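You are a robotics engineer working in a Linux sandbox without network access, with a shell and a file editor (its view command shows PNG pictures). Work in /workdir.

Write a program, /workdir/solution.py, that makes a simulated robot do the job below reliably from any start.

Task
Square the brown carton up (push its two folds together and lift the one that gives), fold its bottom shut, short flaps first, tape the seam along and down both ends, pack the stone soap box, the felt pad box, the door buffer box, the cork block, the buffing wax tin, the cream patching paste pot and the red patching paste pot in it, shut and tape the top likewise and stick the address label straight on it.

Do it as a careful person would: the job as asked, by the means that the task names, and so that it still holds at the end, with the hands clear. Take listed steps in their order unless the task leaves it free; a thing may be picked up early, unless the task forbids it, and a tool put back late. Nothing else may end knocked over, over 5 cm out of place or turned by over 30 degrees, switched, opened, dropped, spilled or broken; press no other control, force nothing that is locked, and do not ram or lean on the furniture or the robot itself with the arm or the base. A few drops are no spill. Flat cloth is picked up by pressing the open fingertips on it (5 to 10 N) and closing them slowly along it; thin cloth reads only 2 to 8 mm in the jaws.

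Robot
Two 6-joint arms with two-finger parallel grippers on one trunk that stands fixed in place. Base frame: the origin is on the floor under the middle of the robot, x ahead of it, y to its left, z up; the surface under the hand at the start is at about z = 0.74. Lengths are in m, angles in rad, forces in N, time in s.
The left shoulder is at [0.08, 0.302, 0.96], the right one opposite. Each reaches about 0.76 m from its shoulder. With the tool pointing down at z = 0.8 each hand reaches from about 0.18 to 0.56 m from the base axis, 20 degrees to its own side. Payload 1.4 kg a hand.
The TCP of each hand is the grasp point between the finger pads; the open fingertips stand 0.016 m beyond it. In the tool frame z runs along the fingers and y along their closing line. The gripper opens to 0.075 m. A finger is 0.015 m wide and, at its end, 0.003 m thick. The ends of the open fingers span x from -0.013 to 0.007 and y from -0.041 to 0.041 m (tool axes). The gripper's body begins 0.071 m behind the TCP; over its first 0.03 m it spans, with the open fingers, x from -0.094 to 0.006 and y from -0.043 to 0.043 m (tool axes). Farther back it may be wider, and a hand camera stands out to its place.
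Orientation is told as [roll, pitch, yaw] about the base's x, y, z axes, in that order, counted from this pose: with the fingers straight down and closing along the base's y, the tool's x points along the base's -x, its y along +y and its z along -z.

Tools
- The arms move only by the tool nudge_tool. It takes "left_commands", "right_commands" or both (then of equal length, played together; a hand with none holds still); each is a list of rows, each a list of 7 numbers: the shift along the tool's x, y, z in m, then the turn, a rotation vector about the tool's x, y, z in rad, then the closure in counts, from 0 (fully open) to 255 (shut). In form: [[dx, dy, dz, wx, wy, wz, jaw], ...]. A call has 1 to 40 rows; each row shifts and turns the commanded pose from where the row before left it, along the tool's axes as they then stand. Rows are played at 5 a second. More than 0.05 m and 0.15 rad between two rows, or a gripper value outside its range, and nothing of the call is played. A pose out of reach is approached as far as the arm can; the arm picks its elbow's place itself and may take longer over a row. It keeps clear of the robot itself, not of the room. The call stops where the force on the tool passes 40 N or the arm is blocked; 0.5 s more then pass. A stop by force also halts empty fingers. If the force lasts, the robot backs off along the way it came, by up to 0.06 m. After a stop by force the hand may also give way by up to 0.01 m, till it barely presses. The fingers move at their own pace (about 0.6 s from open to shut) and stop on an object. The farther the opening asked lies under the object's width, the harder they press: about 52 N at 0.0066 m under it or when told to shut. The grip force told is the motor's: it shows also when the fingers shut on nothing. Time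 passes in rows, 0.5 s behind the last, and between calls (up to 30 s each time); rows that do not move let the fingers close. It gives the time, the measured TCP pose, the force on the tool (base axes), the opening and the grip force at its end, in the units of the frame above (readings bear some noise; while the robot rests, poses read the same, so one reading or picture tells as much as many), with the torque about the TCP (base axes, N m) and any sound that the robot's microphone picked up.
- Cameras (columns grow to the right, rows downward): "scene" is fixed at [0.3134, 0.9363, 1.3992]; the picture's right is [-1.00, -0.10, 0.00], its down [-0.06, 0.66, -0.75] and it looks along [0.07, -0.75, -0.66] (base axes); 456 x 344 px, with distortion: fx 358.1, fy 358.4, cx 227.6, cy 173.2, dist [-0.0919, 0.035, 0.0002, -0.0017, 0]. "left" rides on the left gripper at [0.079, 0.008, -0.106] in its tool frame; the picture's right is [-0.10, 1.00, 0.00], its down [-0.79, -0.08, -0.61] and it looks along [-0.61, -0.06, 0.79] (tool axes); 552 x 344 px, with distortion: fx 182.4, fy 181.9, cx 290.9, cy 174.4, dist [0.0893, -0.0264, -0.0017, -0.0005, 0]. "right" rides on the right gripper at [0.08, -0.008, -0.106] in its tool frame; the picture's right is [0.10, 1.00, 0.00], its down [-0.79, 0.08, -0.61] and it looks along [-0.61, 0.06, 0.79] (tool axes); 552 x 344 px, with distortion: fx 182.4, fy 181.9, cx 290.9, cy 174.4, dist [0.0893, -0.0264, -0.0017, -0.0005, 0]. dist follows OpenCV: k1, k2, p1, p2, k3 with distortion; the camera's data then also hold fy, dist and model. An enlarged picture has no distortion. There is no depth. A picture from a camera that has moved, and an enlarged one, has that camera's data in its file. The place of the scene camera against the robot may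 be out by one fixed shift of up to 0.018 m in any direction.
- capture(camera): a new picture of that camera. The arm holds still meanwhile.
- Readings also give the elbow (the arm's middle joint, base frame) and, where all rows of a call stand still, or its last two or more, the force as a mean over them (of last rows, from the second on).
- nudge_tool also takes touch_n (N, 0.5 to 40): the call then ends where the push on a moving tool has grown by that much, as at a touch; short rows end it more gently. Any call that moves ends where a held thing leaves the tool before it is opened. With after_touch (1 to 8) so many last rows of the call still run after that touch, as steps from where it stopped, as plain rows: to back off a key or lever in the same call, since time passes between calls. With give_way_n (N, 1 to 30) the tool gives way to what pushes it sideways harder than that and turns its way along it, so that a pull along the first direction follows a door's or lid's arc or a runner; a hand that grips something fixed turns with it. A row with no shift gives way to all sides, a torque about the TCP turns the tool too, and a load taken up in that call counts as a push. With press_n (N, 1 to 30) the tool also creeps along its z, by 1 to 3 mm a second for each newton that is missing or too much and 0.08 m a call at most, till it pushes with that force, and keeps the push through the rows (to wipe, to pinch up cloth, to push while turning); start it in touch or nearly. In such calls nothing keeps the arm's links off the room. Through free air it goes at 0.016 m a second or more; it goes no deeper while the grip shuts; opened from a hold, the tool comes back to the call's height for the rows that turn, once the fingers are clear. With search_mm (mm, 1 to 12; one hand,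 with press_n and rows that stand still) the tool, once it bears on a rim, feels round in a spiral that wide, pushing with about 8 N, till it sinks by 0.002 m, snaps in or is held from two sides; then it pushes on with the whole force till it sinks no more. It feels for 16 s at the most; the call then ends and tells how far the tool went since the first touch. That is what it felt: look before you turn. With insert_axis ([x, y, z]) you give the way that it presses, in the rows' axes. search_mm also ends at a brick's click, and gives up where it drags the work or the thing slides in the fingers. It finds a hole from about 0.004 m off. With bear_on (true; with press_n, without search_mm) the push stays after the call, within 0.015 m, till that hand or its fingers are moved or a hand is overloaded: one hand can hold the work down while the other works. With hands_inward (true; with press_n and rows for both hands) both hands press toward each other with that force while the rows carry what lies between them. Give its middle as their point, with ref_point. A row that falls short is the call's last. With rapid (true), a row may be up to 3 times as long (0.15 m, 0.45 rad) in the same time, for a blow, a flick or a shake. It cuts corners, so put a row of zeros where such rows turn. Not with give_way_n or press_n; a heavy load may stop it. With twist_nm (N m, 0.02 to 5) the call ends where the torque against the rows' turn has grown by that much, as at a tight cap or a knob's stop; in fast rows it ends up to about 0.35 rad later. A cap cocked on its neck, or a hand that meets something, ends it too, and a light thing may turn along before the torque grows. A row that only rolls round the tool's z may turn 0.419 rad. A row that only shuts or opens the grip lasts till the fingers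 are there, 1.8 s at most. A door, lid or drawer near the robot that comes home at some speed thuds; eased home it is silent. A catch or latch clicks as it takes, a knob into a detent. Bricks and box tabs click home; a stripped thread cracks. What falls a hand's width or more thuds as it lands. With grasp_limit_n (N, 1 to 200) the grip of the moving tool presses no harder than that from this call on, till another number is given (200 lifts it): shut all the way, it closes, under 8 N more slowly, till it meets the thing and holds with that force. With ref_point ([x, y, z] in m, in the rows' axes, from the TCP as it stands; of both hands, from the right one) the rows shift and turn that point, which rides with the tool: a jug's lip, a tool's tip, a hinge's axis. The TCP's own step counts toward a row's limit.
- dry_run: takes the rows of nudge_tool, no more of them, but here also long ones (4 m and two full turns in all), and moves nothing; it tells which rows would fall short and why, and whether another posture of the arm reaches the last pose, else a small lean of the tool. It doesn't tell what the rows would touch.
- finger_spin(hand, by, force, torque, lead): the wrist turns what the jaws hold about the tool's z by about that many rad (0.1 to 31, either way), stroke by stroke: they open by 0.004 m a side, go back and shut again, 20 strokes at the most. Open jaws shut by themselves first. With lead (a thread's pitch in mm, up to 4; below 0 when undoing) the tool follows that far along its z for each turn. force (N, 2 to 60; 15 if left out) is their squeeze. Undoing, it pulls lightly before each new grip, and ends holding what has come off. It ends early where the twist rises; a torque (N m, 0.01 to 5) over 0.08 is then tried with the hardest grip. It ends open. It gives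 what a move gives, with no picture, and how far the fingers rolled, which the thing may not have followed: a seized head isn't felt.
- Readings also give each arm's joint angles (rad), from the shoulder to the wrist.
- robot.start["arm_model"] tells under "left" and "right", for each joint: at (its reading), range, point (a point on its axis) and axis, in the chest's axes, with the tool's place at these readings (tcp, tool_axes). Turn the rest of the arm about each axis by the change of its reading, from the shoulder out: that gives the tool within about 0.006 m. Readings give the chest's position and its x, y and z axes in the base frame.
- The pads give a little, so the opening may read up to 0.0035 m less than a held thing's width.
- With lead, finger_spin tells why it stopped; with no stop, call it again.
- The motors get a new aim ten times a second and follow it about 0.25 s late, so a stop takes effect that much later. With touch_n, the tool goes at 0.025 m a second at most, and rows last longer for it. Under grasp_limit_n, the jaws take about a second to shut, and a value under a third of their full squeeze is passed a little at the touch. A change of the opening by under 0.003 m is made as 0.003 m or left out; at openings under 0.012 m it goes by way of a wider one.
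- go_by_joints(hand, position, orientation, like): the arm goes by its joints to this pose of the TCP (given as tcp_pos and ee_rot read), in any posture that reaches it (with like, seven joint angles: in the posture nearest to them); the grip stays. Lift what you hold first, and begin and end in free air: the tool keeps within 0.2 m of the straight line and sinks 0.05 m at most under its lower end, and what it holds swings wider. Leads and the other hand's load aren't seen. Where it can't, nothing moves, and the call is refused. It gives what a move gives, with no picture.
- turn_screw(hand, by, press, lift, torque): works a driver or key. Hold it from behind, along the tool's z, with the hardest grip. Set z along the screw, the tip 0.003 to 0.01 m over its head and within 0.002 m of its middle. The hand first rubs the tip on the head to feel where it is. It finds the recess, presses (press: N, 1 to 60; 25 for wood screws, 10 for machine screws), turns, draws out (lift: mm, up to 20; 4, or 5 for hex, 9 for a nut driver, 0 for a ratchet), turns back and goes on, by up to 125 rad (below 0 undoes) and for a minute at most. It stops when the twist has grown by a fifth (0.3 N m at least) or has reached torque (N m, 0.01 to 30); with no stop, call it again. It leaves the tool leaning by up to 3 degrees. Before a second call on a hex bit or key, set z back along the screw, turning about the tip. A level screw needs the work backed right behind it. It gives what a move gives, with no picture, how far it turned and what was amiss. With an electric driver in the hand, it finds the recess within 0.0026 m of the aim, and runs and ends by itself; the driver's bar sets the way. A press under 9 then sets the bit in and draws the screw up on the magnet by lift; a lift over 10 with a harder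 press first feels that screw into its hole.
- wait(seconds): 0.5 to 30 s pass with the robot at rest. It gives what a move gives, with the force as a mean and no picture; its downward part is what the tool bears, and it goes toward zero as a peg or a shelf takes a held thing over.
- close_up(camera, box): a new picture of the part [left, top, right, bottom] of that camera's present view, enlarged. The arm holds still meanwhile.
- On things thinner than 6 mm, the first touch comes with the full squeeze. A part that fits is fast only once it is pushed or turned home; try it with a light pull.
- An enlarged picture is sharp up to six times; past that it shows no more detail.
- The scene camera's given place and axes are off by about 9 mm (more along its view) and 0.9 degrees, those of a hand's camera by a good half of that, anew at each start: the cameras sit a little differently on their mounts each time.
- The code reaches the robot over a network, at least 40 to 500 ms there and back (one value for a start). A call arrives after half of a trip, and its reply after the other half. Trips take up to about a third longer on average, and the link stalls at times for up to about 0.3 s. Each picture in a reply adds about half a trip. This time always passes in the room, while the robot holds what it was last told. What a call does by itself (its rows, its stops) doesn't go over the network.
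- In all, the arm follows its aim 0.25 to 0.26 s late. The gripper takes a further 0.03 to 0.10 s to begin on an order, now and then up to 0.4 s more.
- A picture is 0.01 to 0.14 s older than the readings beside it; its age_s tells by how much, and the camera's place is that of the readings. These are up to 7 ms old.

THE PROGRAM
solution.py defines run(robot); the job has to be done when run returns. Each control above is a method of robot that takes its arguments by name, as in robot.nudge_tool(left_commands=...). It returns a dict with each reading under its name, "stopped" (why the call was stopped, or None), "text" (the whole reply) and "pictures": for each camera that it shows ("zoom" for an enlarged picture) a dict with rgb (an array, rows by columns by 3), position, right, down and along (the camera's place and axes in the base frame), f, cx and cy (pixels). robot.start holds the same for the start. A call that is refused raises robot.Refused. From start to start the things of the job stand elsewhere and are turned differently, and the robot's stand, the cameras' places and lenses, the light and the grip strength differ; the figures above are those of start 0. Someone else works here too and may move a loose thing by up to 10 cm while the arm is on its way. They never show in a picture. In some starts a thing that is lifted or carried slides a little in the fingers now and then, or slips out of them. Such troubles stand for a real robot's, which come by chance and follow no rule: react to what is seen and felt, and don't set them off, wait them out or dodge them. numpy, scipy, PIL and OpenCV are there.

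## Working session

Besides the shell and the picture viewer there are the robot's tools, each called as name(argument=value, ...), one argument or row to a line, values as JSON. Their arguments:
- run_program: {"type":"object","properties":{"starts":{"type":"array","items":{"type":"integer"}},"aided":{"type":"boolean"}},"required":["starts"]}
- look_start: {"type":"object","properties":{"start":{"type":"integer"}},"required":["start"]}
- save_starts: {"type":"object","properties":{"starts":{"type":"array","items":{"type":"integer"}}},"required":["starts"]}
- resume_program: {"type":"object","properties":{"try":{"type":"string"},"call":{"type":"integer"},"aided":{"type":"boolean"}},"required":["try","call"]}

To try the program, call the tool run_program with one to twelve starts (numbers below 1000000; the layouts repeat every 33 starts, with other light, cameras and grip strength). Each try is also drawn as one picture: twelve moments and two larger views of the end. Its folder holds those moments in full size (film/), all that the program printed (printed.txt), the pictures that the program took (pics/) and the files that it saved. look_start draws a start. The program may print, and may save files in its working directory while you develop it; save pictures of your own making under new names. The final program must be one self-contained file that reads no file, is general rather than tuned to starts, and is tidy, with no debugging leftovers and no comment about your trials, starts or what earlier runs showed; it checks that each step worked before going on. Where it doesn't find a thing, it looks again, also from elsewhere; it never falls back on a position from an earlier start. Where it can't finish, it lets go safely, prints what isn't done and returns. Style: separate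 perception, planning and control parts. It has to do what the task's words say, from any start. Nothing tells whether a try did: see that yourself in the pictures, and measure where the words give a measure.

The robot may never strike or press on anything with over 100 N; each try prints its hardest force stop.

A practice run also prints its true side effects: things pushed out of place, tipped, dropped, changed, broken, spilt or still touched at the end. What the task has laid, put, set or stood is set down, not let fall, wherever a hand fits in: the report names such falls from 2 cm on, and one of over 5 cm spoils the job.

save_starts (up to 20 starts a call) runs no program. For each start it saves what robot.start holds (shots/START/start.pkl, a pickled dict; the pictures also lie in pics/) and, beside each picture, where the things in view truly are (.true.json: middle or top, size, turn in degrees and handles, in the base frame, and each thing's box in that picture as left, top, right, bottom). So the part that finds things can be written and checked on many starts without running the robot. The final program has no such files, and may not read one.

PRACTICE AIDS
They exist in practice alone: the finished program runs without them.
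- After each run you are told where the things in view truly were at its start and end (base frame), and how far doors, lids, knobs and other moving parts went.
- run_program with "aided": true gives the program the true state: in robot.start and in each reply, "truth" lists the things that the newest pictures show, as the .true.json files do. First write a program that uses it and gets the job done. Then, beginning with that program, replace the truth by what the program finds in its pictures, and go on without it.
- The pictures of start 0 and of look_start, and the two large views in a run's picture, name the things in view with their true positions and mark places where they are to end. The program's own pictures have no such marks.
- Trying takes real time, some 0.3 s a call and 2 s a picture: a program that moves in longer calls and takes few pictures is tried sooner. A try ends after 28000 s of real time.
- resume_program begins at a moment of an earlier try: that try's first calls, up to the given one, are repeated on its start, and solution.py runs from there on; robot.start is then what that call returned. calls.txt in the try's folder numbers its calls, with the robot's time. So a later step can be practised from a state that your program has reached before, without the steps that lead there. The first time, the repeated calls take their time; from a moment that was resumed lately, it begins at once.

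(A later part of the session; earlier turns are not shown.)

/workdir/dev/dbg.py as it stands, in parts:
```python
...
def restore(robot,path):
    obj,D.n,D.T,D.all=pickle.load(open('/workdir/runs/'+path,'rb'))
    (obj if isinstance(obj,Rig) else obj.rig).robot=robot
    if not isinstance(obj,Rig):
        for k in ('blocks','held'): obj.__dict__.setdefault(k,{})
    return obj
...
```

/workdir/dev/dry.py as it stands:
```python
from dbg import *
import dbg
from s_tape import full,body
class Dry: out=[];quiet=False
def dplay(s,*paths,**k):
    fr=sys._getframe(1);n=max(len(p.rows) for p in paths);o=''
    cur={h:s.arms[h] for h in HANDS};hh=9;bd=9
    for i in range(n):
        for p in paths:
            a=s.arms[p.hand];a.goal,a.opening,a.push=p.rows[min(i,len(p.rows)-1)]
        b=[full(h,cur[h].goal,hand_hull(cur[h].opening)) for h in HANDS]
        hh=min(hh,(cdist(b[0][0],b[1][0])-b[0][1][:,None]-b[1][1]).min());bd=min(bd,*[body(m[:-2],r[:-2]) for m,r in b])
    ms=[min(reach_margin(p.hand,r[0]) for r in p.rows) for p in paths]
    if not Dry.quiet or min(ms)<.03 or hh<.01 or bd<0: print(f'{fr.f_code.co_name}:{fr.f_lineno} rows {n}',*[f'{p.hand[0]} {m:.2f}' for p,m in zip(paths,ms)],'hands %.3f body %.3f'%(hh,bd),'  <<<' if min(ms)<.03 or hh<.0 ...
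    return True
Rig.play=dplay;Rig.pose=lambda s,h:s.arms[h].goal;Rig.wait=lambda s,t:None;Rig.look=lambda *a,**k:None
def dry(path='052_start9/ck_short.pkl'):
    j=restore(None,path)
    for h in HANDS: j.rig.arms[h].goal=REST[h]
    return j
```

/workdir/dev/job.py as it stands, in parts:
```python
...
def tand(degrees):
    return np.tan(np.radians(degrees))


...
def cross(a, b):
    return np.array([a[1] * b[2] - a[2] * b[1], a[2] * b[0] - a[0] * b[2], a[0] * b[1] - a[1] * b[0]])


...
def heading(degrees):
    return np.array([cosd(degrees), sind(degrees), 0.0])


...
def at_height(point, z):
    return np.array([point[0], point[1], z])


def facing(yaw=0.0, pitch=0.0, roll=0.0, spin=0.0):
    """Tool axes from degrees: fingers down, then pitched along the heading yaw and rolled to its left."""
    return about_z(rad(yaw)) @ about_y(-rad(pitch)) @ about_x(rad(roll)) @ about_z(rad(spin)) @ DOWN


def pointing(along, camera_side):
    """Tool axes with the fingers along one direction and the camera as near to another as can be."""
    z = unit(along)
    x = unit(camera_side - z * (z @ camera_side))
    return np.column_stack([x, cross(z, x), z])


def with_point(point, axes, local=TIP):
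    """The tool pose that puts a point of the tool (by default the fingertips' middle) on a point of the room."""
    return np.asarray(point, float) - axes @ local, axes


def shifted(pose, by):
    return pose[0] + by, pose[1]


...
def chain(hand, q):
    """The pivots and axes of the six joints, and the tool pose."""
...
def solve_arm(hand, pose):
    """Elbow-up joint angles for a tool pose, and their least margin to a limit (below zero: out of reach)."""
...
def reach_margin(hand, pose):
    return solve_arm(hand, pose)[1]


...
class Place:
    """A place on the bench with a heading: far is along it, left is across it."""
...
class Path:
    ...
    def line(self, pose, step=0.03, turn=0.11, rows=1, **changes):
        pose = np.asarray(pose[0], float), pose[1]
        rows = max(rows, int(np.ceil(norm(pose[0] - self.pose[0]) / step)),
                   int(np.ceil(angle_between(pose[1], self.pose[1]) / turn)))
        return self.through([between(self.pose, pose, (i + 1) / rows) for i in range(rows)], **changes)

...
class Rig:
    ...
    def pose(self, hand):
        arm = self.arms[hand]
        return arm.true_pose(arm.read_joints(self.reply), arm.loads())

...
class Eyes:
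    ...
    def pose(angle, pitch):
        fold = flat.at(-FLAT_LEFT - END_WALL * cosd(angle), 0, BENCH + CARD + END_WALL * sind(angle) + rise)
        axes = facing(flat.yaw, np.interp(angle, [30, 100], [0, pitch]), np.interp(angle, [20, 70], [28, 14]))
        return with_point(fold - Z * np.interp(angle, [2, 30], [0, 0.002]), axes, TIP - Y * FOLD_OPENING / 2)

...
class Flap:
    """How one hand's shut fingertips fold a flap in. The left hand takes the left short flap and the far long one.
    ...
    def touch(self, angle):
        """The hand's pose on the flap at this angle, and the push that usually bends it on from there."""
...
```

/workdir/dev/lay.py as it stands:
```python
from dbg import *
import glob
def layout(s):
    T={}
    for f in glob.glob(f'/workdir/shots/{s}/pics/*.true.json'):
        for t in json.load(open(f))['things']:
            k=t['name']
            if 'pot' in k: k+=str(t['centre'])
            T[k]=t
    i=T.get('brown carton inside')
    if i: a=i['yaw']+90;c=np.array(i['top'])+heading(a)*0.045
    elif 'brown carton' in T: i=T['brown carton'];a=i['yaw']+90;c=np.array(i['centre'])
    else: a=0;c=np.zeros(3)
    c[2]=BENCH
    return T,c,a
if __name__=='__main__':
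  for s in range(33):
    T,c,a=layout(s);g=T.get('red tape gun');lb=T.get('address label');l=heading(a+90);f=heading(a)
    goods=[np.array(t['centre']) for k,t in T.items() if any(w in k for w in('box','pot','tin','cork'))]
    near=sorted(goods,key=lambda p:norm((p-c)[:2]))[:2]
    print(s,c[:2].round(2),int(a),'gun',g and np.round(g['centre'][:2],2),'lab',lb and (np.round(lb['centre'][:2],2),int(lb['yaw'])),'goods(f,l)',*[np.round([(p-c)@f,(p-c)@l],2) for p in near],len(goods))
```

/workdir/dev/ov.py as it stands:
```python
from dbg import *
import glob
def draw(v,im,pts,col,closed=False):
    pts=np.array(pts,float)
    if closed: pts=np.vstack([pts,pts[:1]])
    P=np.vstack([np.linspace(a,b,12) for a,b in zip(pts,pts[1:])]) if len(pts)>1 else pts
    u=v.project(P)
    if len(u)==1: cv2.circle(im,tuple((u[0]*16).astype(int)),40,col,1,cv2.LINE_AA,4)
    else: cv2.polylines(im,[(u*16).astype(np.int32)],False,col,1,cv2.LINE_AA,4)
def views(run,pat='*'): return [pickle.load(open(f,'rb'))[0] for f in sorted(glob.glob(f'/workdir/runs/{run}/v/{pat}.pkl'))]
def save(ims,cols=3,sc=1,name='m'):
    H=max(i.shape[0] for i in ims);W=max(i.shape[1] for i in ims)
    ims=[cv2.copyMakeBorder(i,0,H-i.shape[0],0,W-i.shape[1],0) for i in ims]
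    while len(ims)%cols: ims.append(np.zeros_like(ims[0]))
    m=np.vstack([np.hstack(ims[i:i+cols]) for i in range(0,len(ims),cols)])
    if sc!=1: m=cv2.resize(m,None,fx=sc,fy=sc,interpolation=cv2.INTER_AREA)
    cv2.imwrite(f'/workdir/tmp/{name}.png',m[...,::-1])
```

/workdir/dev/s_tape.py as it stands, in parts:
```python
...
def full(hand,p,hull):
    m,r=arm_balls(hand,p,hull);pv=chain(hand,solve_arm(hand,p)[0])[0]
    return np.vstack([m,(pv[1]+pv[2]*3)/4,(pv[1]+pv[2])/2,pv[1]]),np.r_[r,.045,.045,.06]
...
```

View /workdir/tmp/m.png

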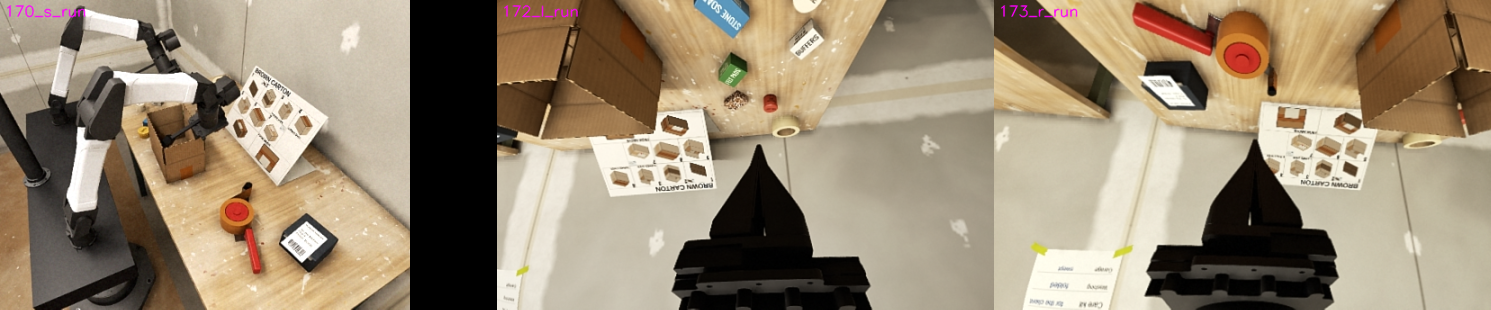

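```bash
cd /workdir/dev; cat > plot_lay.py <<'E'
from lay import *
ims=[]
S=300
def px(p): return (int((0.72-p[1])*S),int((0.92-p[0])*S))
def rect(im,c,yaw,l,w,col,th=1):
    P=[np.array(c[:2])+heading(yaw)[:2]*a*l/2+heading(yaw+90)[:2]*b*w/2 for a,b in((1,1),(1,-1),(-1,-1),(-1,1))]
    cv2.polylines(im,[np.array([px(p) for p in P])],True,col,th,cv2.LINE_AA)
cols={'soap':(0,90,255),'felt':(0,160,0),'buffer':(120,120,120),'cork':(140,70,0),'tin':(220,180,0),'pot':(255,0,0)}
names=set()
for s in range(33):
    T,c,a=layout(s);im=np.full((int(.72*S),int(1.36*S),3),255,np.uint8)
    for x in(.3,.5,.7): cv2.line(im,px((x,.72)),px((x,-.64)),(230,230,230))
    for y in(-.4,-.2,0,.2,.4,.6): cv2.line(im,px((.92,y)),px((.2,y)),(230,230,230) if y else (180,180,180))
    cv2.circle(im,px((.06,.3)),int(.5*S),(255,200,200))
    rect(im,c+heading(a+90)*-.075,a,.252,.37,(170,110,50),2)
    for k,t in T.items():
        names.add(t['name'])
        for n,col in cols.items():
            if n in k:
                if n in('tin','pot'): cv2.circle(im,px(t['centre']),int(t['size'][0]/2*S),col,2)
                else: rect(im,t['centre'],t['yaw'],*t['size'][:2],col,2)
        if 'gun' in k or 'label' in k: rect(im,t['centre'],t['yaw'],*t['size'][:2],(0,0,0))
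    cv2.putText(im,str(s),(3,15),0,.5,(0,0,0));cv2.rectangle(im,(0,0),im.shape[1::-1],(0,0,0));ims.append(im)
print(names)
from ov import save
save(ims,4)
E
python3 plot_lay.py
```

```text
{'brown carton inside', 'brown carton left bottom flap', 'brown carton left top flap', 'door buffer box', 'brown carton back top flap', 'cork block', 'brown carton front bottom flap', 'felt pad box', 'brown carton back bottom flap', 'buffing wax tin', 'brown carton', 'brown carton back wall', 'red tape gun', 'patching paste pot', 'brown carton front top flap', 'stone soap box', 'brown carton right bottom flap', 'address label', 'brown carton left wall', 'brown carton right wall', 'brown carton right top flap', 'label feeder'}
```

View /workdir/tmp/m.png

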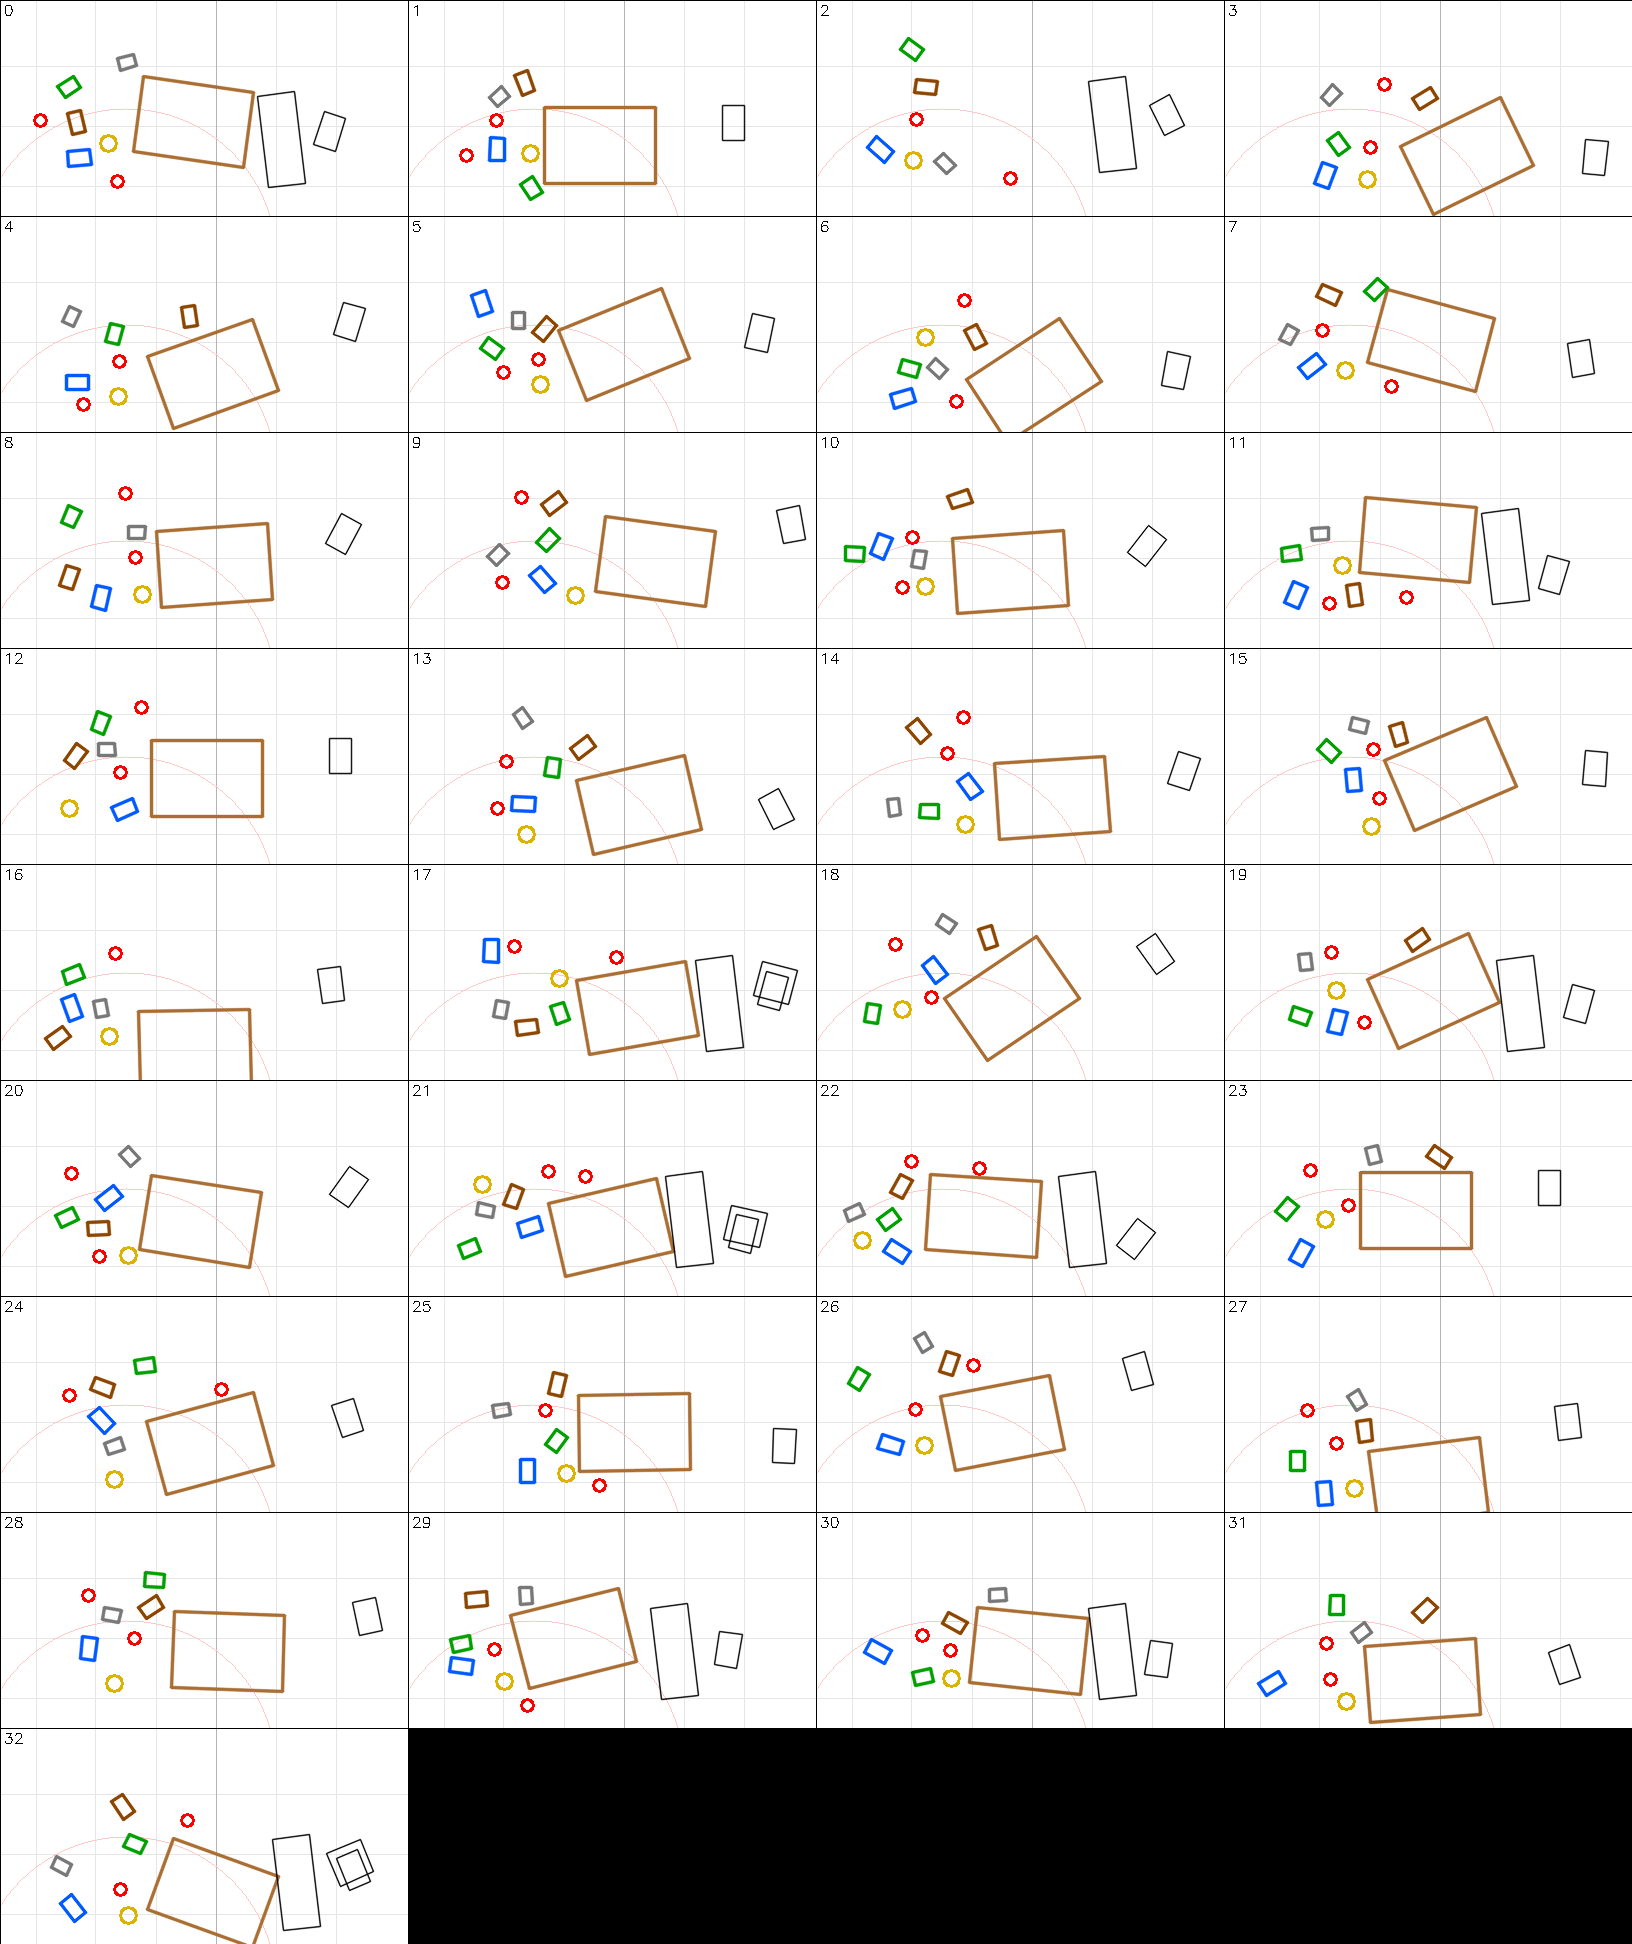

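```bash
cd /workdir/dev; cat > t8.py <<'E'
from ov import *
ims=[]
for run,ck,pat,h in (('069_start9','laid','146*','right'),('072_start9','up','172*','right')):
    j=restore(None,f'{run}/ck_{ck}.pkl');g=j.rig;v=views(run,pat)[0]
    p=g.pose(h);piv,ax,_=chain(h,solve_arm(h,p)[0]);sc=2
    im=cv2.resize(v.rgb,None,fx=sc,fy=sc,interpolation=cv2.INTER_CUBIC);im=np.clip((im/255.)**.5*255,0,255).astype(np.uint8)
    v.lens=v.lens*[[sc],[sc],[1]]
    T=lambda q:p[0]+p[1]@np.array(q,float)
    # shift so the model's fingertips lie where the picture's do is judged by eye
    draw(v,im,[T(TIP),T([0,0,-.071]),T([-.094,0,-.071]),T([-.094,0,-.089]),T([0,0,-.089])],(0,255,0))
    for y in (-.005,-.021): draw(v,im,[T([.075,y,-.109]),T([.101,y,-.109]),T([.101,y,-.139]),T([.075,y,-.139])],(0,255,0),True)
    c=piv[4];a=ax[4]*SIDE[h];u=ax[3];w=np.cross(a,u)
    draw(v,im,[piv[3],c,c+a*.09],(255,0,0));draw(v,im,[c,c+p[1][:,2]*.08],(255,0,0))
    for d in (.04,.09): draw(v,im,[c+a*d+.03*(u*np.cos(t)+w*np.sin(t)) for t in np.linspace(0,6.3,20)],(255,255,0))
    ims.append(im);print(v.position)
save(ims,2)
E
python3 t8.py
```

```text
[ 0.1757 -0.7933  1.5398]
[ 0.1757 -0.7933  1.5398]
```

View /workdir/tmp/m.png

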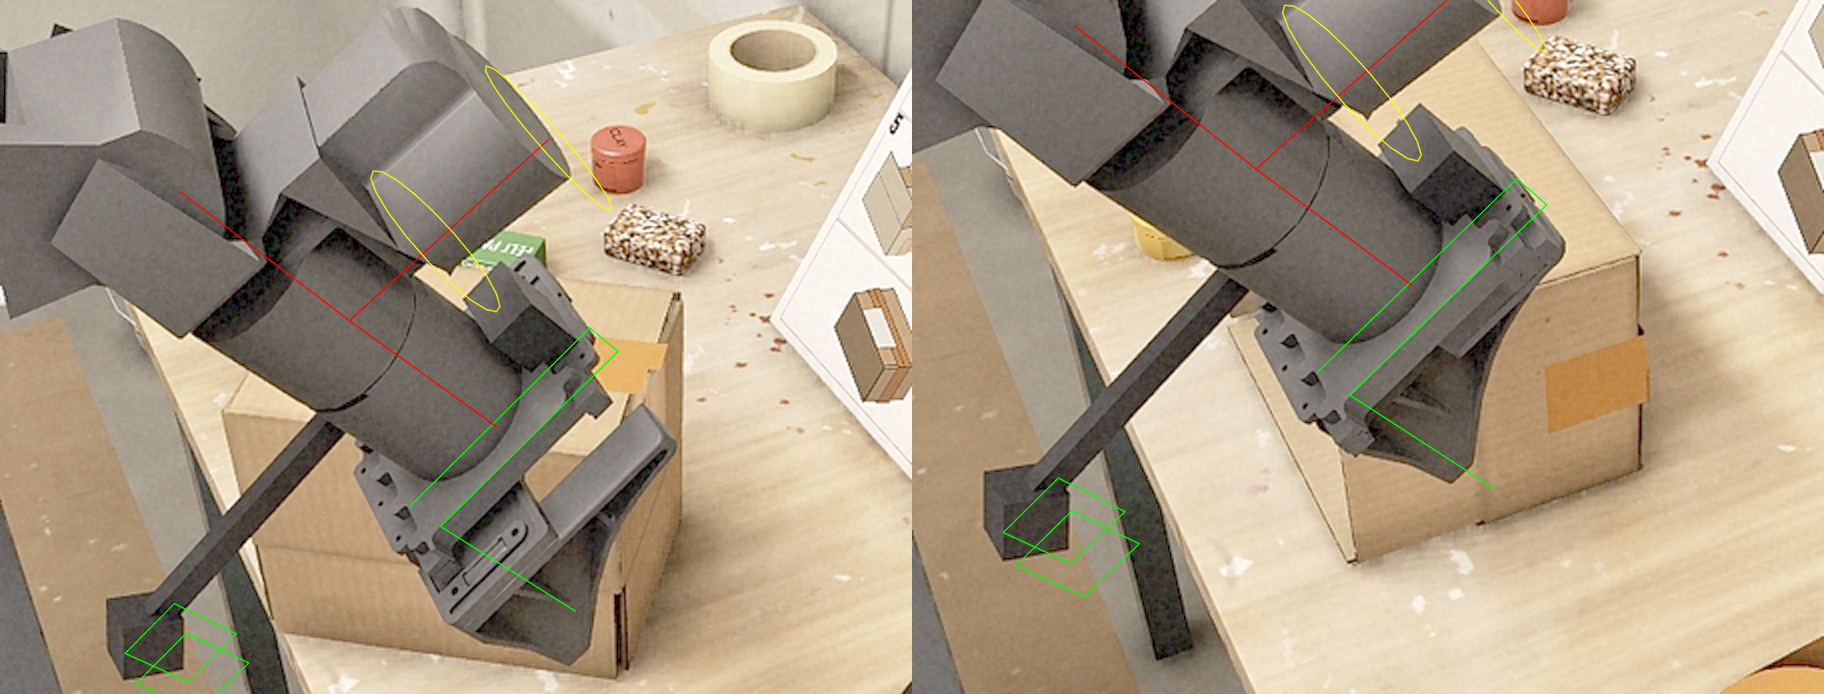

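```bash
cd /workdir/dev; cat > s_pack.py <<'E'
from dry import *
def slot(c,along,across,z,pitch,roll,toward,skew=0):
    yaw=c.yaw+90*toward+skew
    # roll: fingers point outward across
    r=-np.sign(across)*toward*roll
    return with_point(c.at(along,across,z),facing(yaw,pitch,r))
S=[('R near',-.066,-.033,.766,28,12,-1,0),('R far',-.066,.033,.766,28,12,-1,0),('L mid',.07,0.01,.76,28,0,1,0),('L sk',.07,0.01,.76,28,0,1,-15),
   ('c near',0,-.033,.77,0,12,-1,0),('c far',0,.033,.77,0,12,-1,0),('pot n',0,-.028,.806,0,8,-1,0),('pot f',0,.028,.806,0,8,-1,0)]
print(' '*22,*[s[0] for s in S],'| short L R | flare L R')
for a in (5,-5,-15,-25):
  for cx,cy in ((.43,0),(.43,.04),(.43,.08),(.45,.04),(.45,.08),(.41,.04)):
    c=Place([cx,cy],a);o=[]
    for s in S:
        p=slot(c,*s[1:]);o.append(min(reach_margin('left',p),reach_margin('left',(at_height(p[0],.97),p[1]))))
    sh=[min(reach_margin(h,shifted(Flap(h,c,RIM['top'],True).touch(t)[0],Z*dz)) for t,dz in((-20,.05),(20,0),(60,0),(90,0),(120,0),(151,0))) for h in HANDS]
    fl=[]
    for h in HANDS:
        e=c.left*SIDE[h];R=pointing(-Z-e*tand(30),e)
        fl.append(min(reach_margin(h,with_point(c.at(0,SIDE[h]*d,z),R)) for d,z in((.05,.96),(.0765,.905),(.135,.865))))
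    print('%4d %.2f %.2f        '%(a,cx,cy),*['%6.2f'%x for x in o],'|',np.round(sh,2),np.round(fl,2))
E
python3 s_pack.py
```

```text
                       R near R far L mid L sk c near c far pot n pot f | short L R | flare L R
   5 0.43 0.00          -0.08   0.22  -0.61  -0.53  -0.43  -0.18  -0.36  -0.27 | [0.65 0.44] [-0.19  0.45]
   5 0.43 0.04           0.10   0.44  -0.48  -0.25  -0.42   0.01  -0.38  -0.19 | [0.57 0.51] [-0.06  0.44]
   5 0.43 0.08           0.16   0.62  -0.29  -0.11  -0.40   0.18  -0.23   0.06 | [0.47 0.56] [0.04 0.34]
   5 0.45 0.04          -0.13   0.29  -0.58  -0.36  -0.41  -0.13  -0.37  -0.17 | [0.54 0.46] [-0.24  0.38]
   5 0.45 0.08           0.06   0.48  -0.40  -0.17  -0.44   0.09  -0.40  -0.06 | [0.45 0.5 ] [-0.15  0.21]
   5 0.41 0.04           0.20   0.57  -0.36  -0.19  -0.43   0.11  -0.34  -0.01 | [0.59 0.55] [0.12 0.49]
  -5 0.43 0.00          -0.17   0.23  -0.55  -0.45  -0.42  -0.11  -0.37  -0.21 | [0.44 0.65] [-0.42  0.56]
  -5 0.43 0.04          -0.03   0.44  -0.41  -0.15  -0.45   0.10  -0.40  -0.08 | [0.36 0.71] [-0.28  0.54]
  -5 0.43 0.08           0.04   0.59  -0.22  -0.01  -0.34   0.23  -0.20   0.11 | [0.27 0.76] [-0.17  0.4 ]
  -5 0.45 0.04          -0.23   0.29  -0.51  -0.24  -0.44  -0.11  -0.39  -0.17 | [0.32 0.68] [-0.46  0.49]
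  -5 0.45 0.08          -0.07   0.47  -0.32  -0.07  -0.46   0.16  -0.42   0.02 | [0.23 0.72] [-0.35  0.27]
  -5 0.41 0.04           0.09   0.58  -0.29  -0.09  -0.46   0.18  -0.27   0.05 | [0.39 0.74] [-0.1   0.58]
 -15 0.43 0.00          -0.26   0.23  -0.47  -0.29  -0.44  -0.10  -0.39  -0.16 | [0.19 0.82] [-0.63  0.64]
 -15 0.43 0.04          -0.17   0.43  -0.32  -0.04  -0.47   0.17  -0.42   0.01 | [0.12 0.87] [-0.48  0.61]
 -15 0.43 0.08          -0.08   0.52  -0.13   0.09  -0.30   0.27  -0.17   0.15 | [0.04 0.91] [-0.35  0.42]
 -15 0.45 0.04          -0.32   0.29  -0.43  -0.13  -0.46   0.06  -0.41  -0.16 | [0.05 0.85] [-0.66  0.52]
 -15 0.45 0.08          -0.20   0.46  -0.22   0.04  -0.48   0.22  -0.30   0.08 | [-0.03  0.89] [-0.54  0.29]
 -15 0.41 0.04          -0.04   0.55  -0.21   0.01  -0.40   0.23  -0.23   0.10 | [0.17 0.89] [-0.3   0.65]
 -25 0.43 0.00          -0.36   0.21  -0.39  -0.14  -0.46   0.03  -0.41  -0.15 | [-0.15  0.94] [-0.81  0.69]
 -25 0.43 0.04          -0.31   0.42  -0.21   0.07  -0.48   0.22  -0.32   0.08 | [-0.2   0.98] [-0.65  0.64]
 -25 0.43 0.08          -0.19   0.44  -0.03   0.19  -0.26   0.31  -0.14   0.19 | [-0.27  1.01] [-0.51  0.4 ]
 -25 0.45 0.04          -0.41   0.27  -0.35  -0.01  -0.47   0.14  -0.42  -0.06 | [-0.41  0.97] [-0.83  0.52]
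 -25 0.45 0.08          -0.33   0.38  -0.11   0.14  -0.44   0.26  -0.24   0.12 | [-0.47  1.  ] [-0.69  0.28]
 -25 0.41 0.04          -0.15   0.48  -0.12   0.11  -0.33   0.27  -0.19   0.15 | [-0.09  0.97] [-0.47  0.68]
```

```bash
cd /workdir; ls; wc -l src/* dev/*.py | tail -60
```

```text
dev
pics
runs
shots
solution.py
src
start0
tmp
    16 src/00_head.py
   204 src/10_geometry.py
    50 src/15_things.py
   261 src/20_control.py
   197 src/30_calibration.py
     5 src/40_eyes.py
   214 src/50_planning.py
   244 src/60_job.py
     4 dev/build.py
    22 dev/cal2.py
    23 dev/cal3.py
    44 dev/cal4.py
    30 dev/cal5.py
    10 dev/cal6.py
    60 dev/calib_fit.py
    48 dev/calib_study.py
    36 dev/cam0.py
    66 dev/ctl0.py
   259 dev/ctl1.py
    97 dev/dbg.py
    20 dev/dry.py
    33 dev/gen_cal.py
    35 dev/gen_cal2.py
  1190 dev/job.py
    89 dev/kin.py
    13 dev/kp_fit.py
    21 dev/lay.py
    20 dev/layouts.py
    18 dev/mos.py
    17 dev/ov.py
    26 dev/plot_lay.py
    20 dev/s_pack.py
     9 dev/s_roll.py
    13 dev/s_t5.py
    14 dev/s_t6.py
    16 dev/s_t7.py
    11 dev/s_t8.py
    38 dev/s_tape.py
    31 dev/s_tape2.py
    21 dev/s_tape3.py
    14 dev/s_tape4.py
    25 dev/search_gun.py
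    28 dev/servo_fit.py
    11 dev/t1.py
     4 dev/t2.py
    25 dev/t3.py
    14 dev/t4.py
    20 dev/t5.py
    10 dev/t6.py
    36 dev/t7.py
    16 dev/t8.py
    18 dev/tp.py
  3766 total
```

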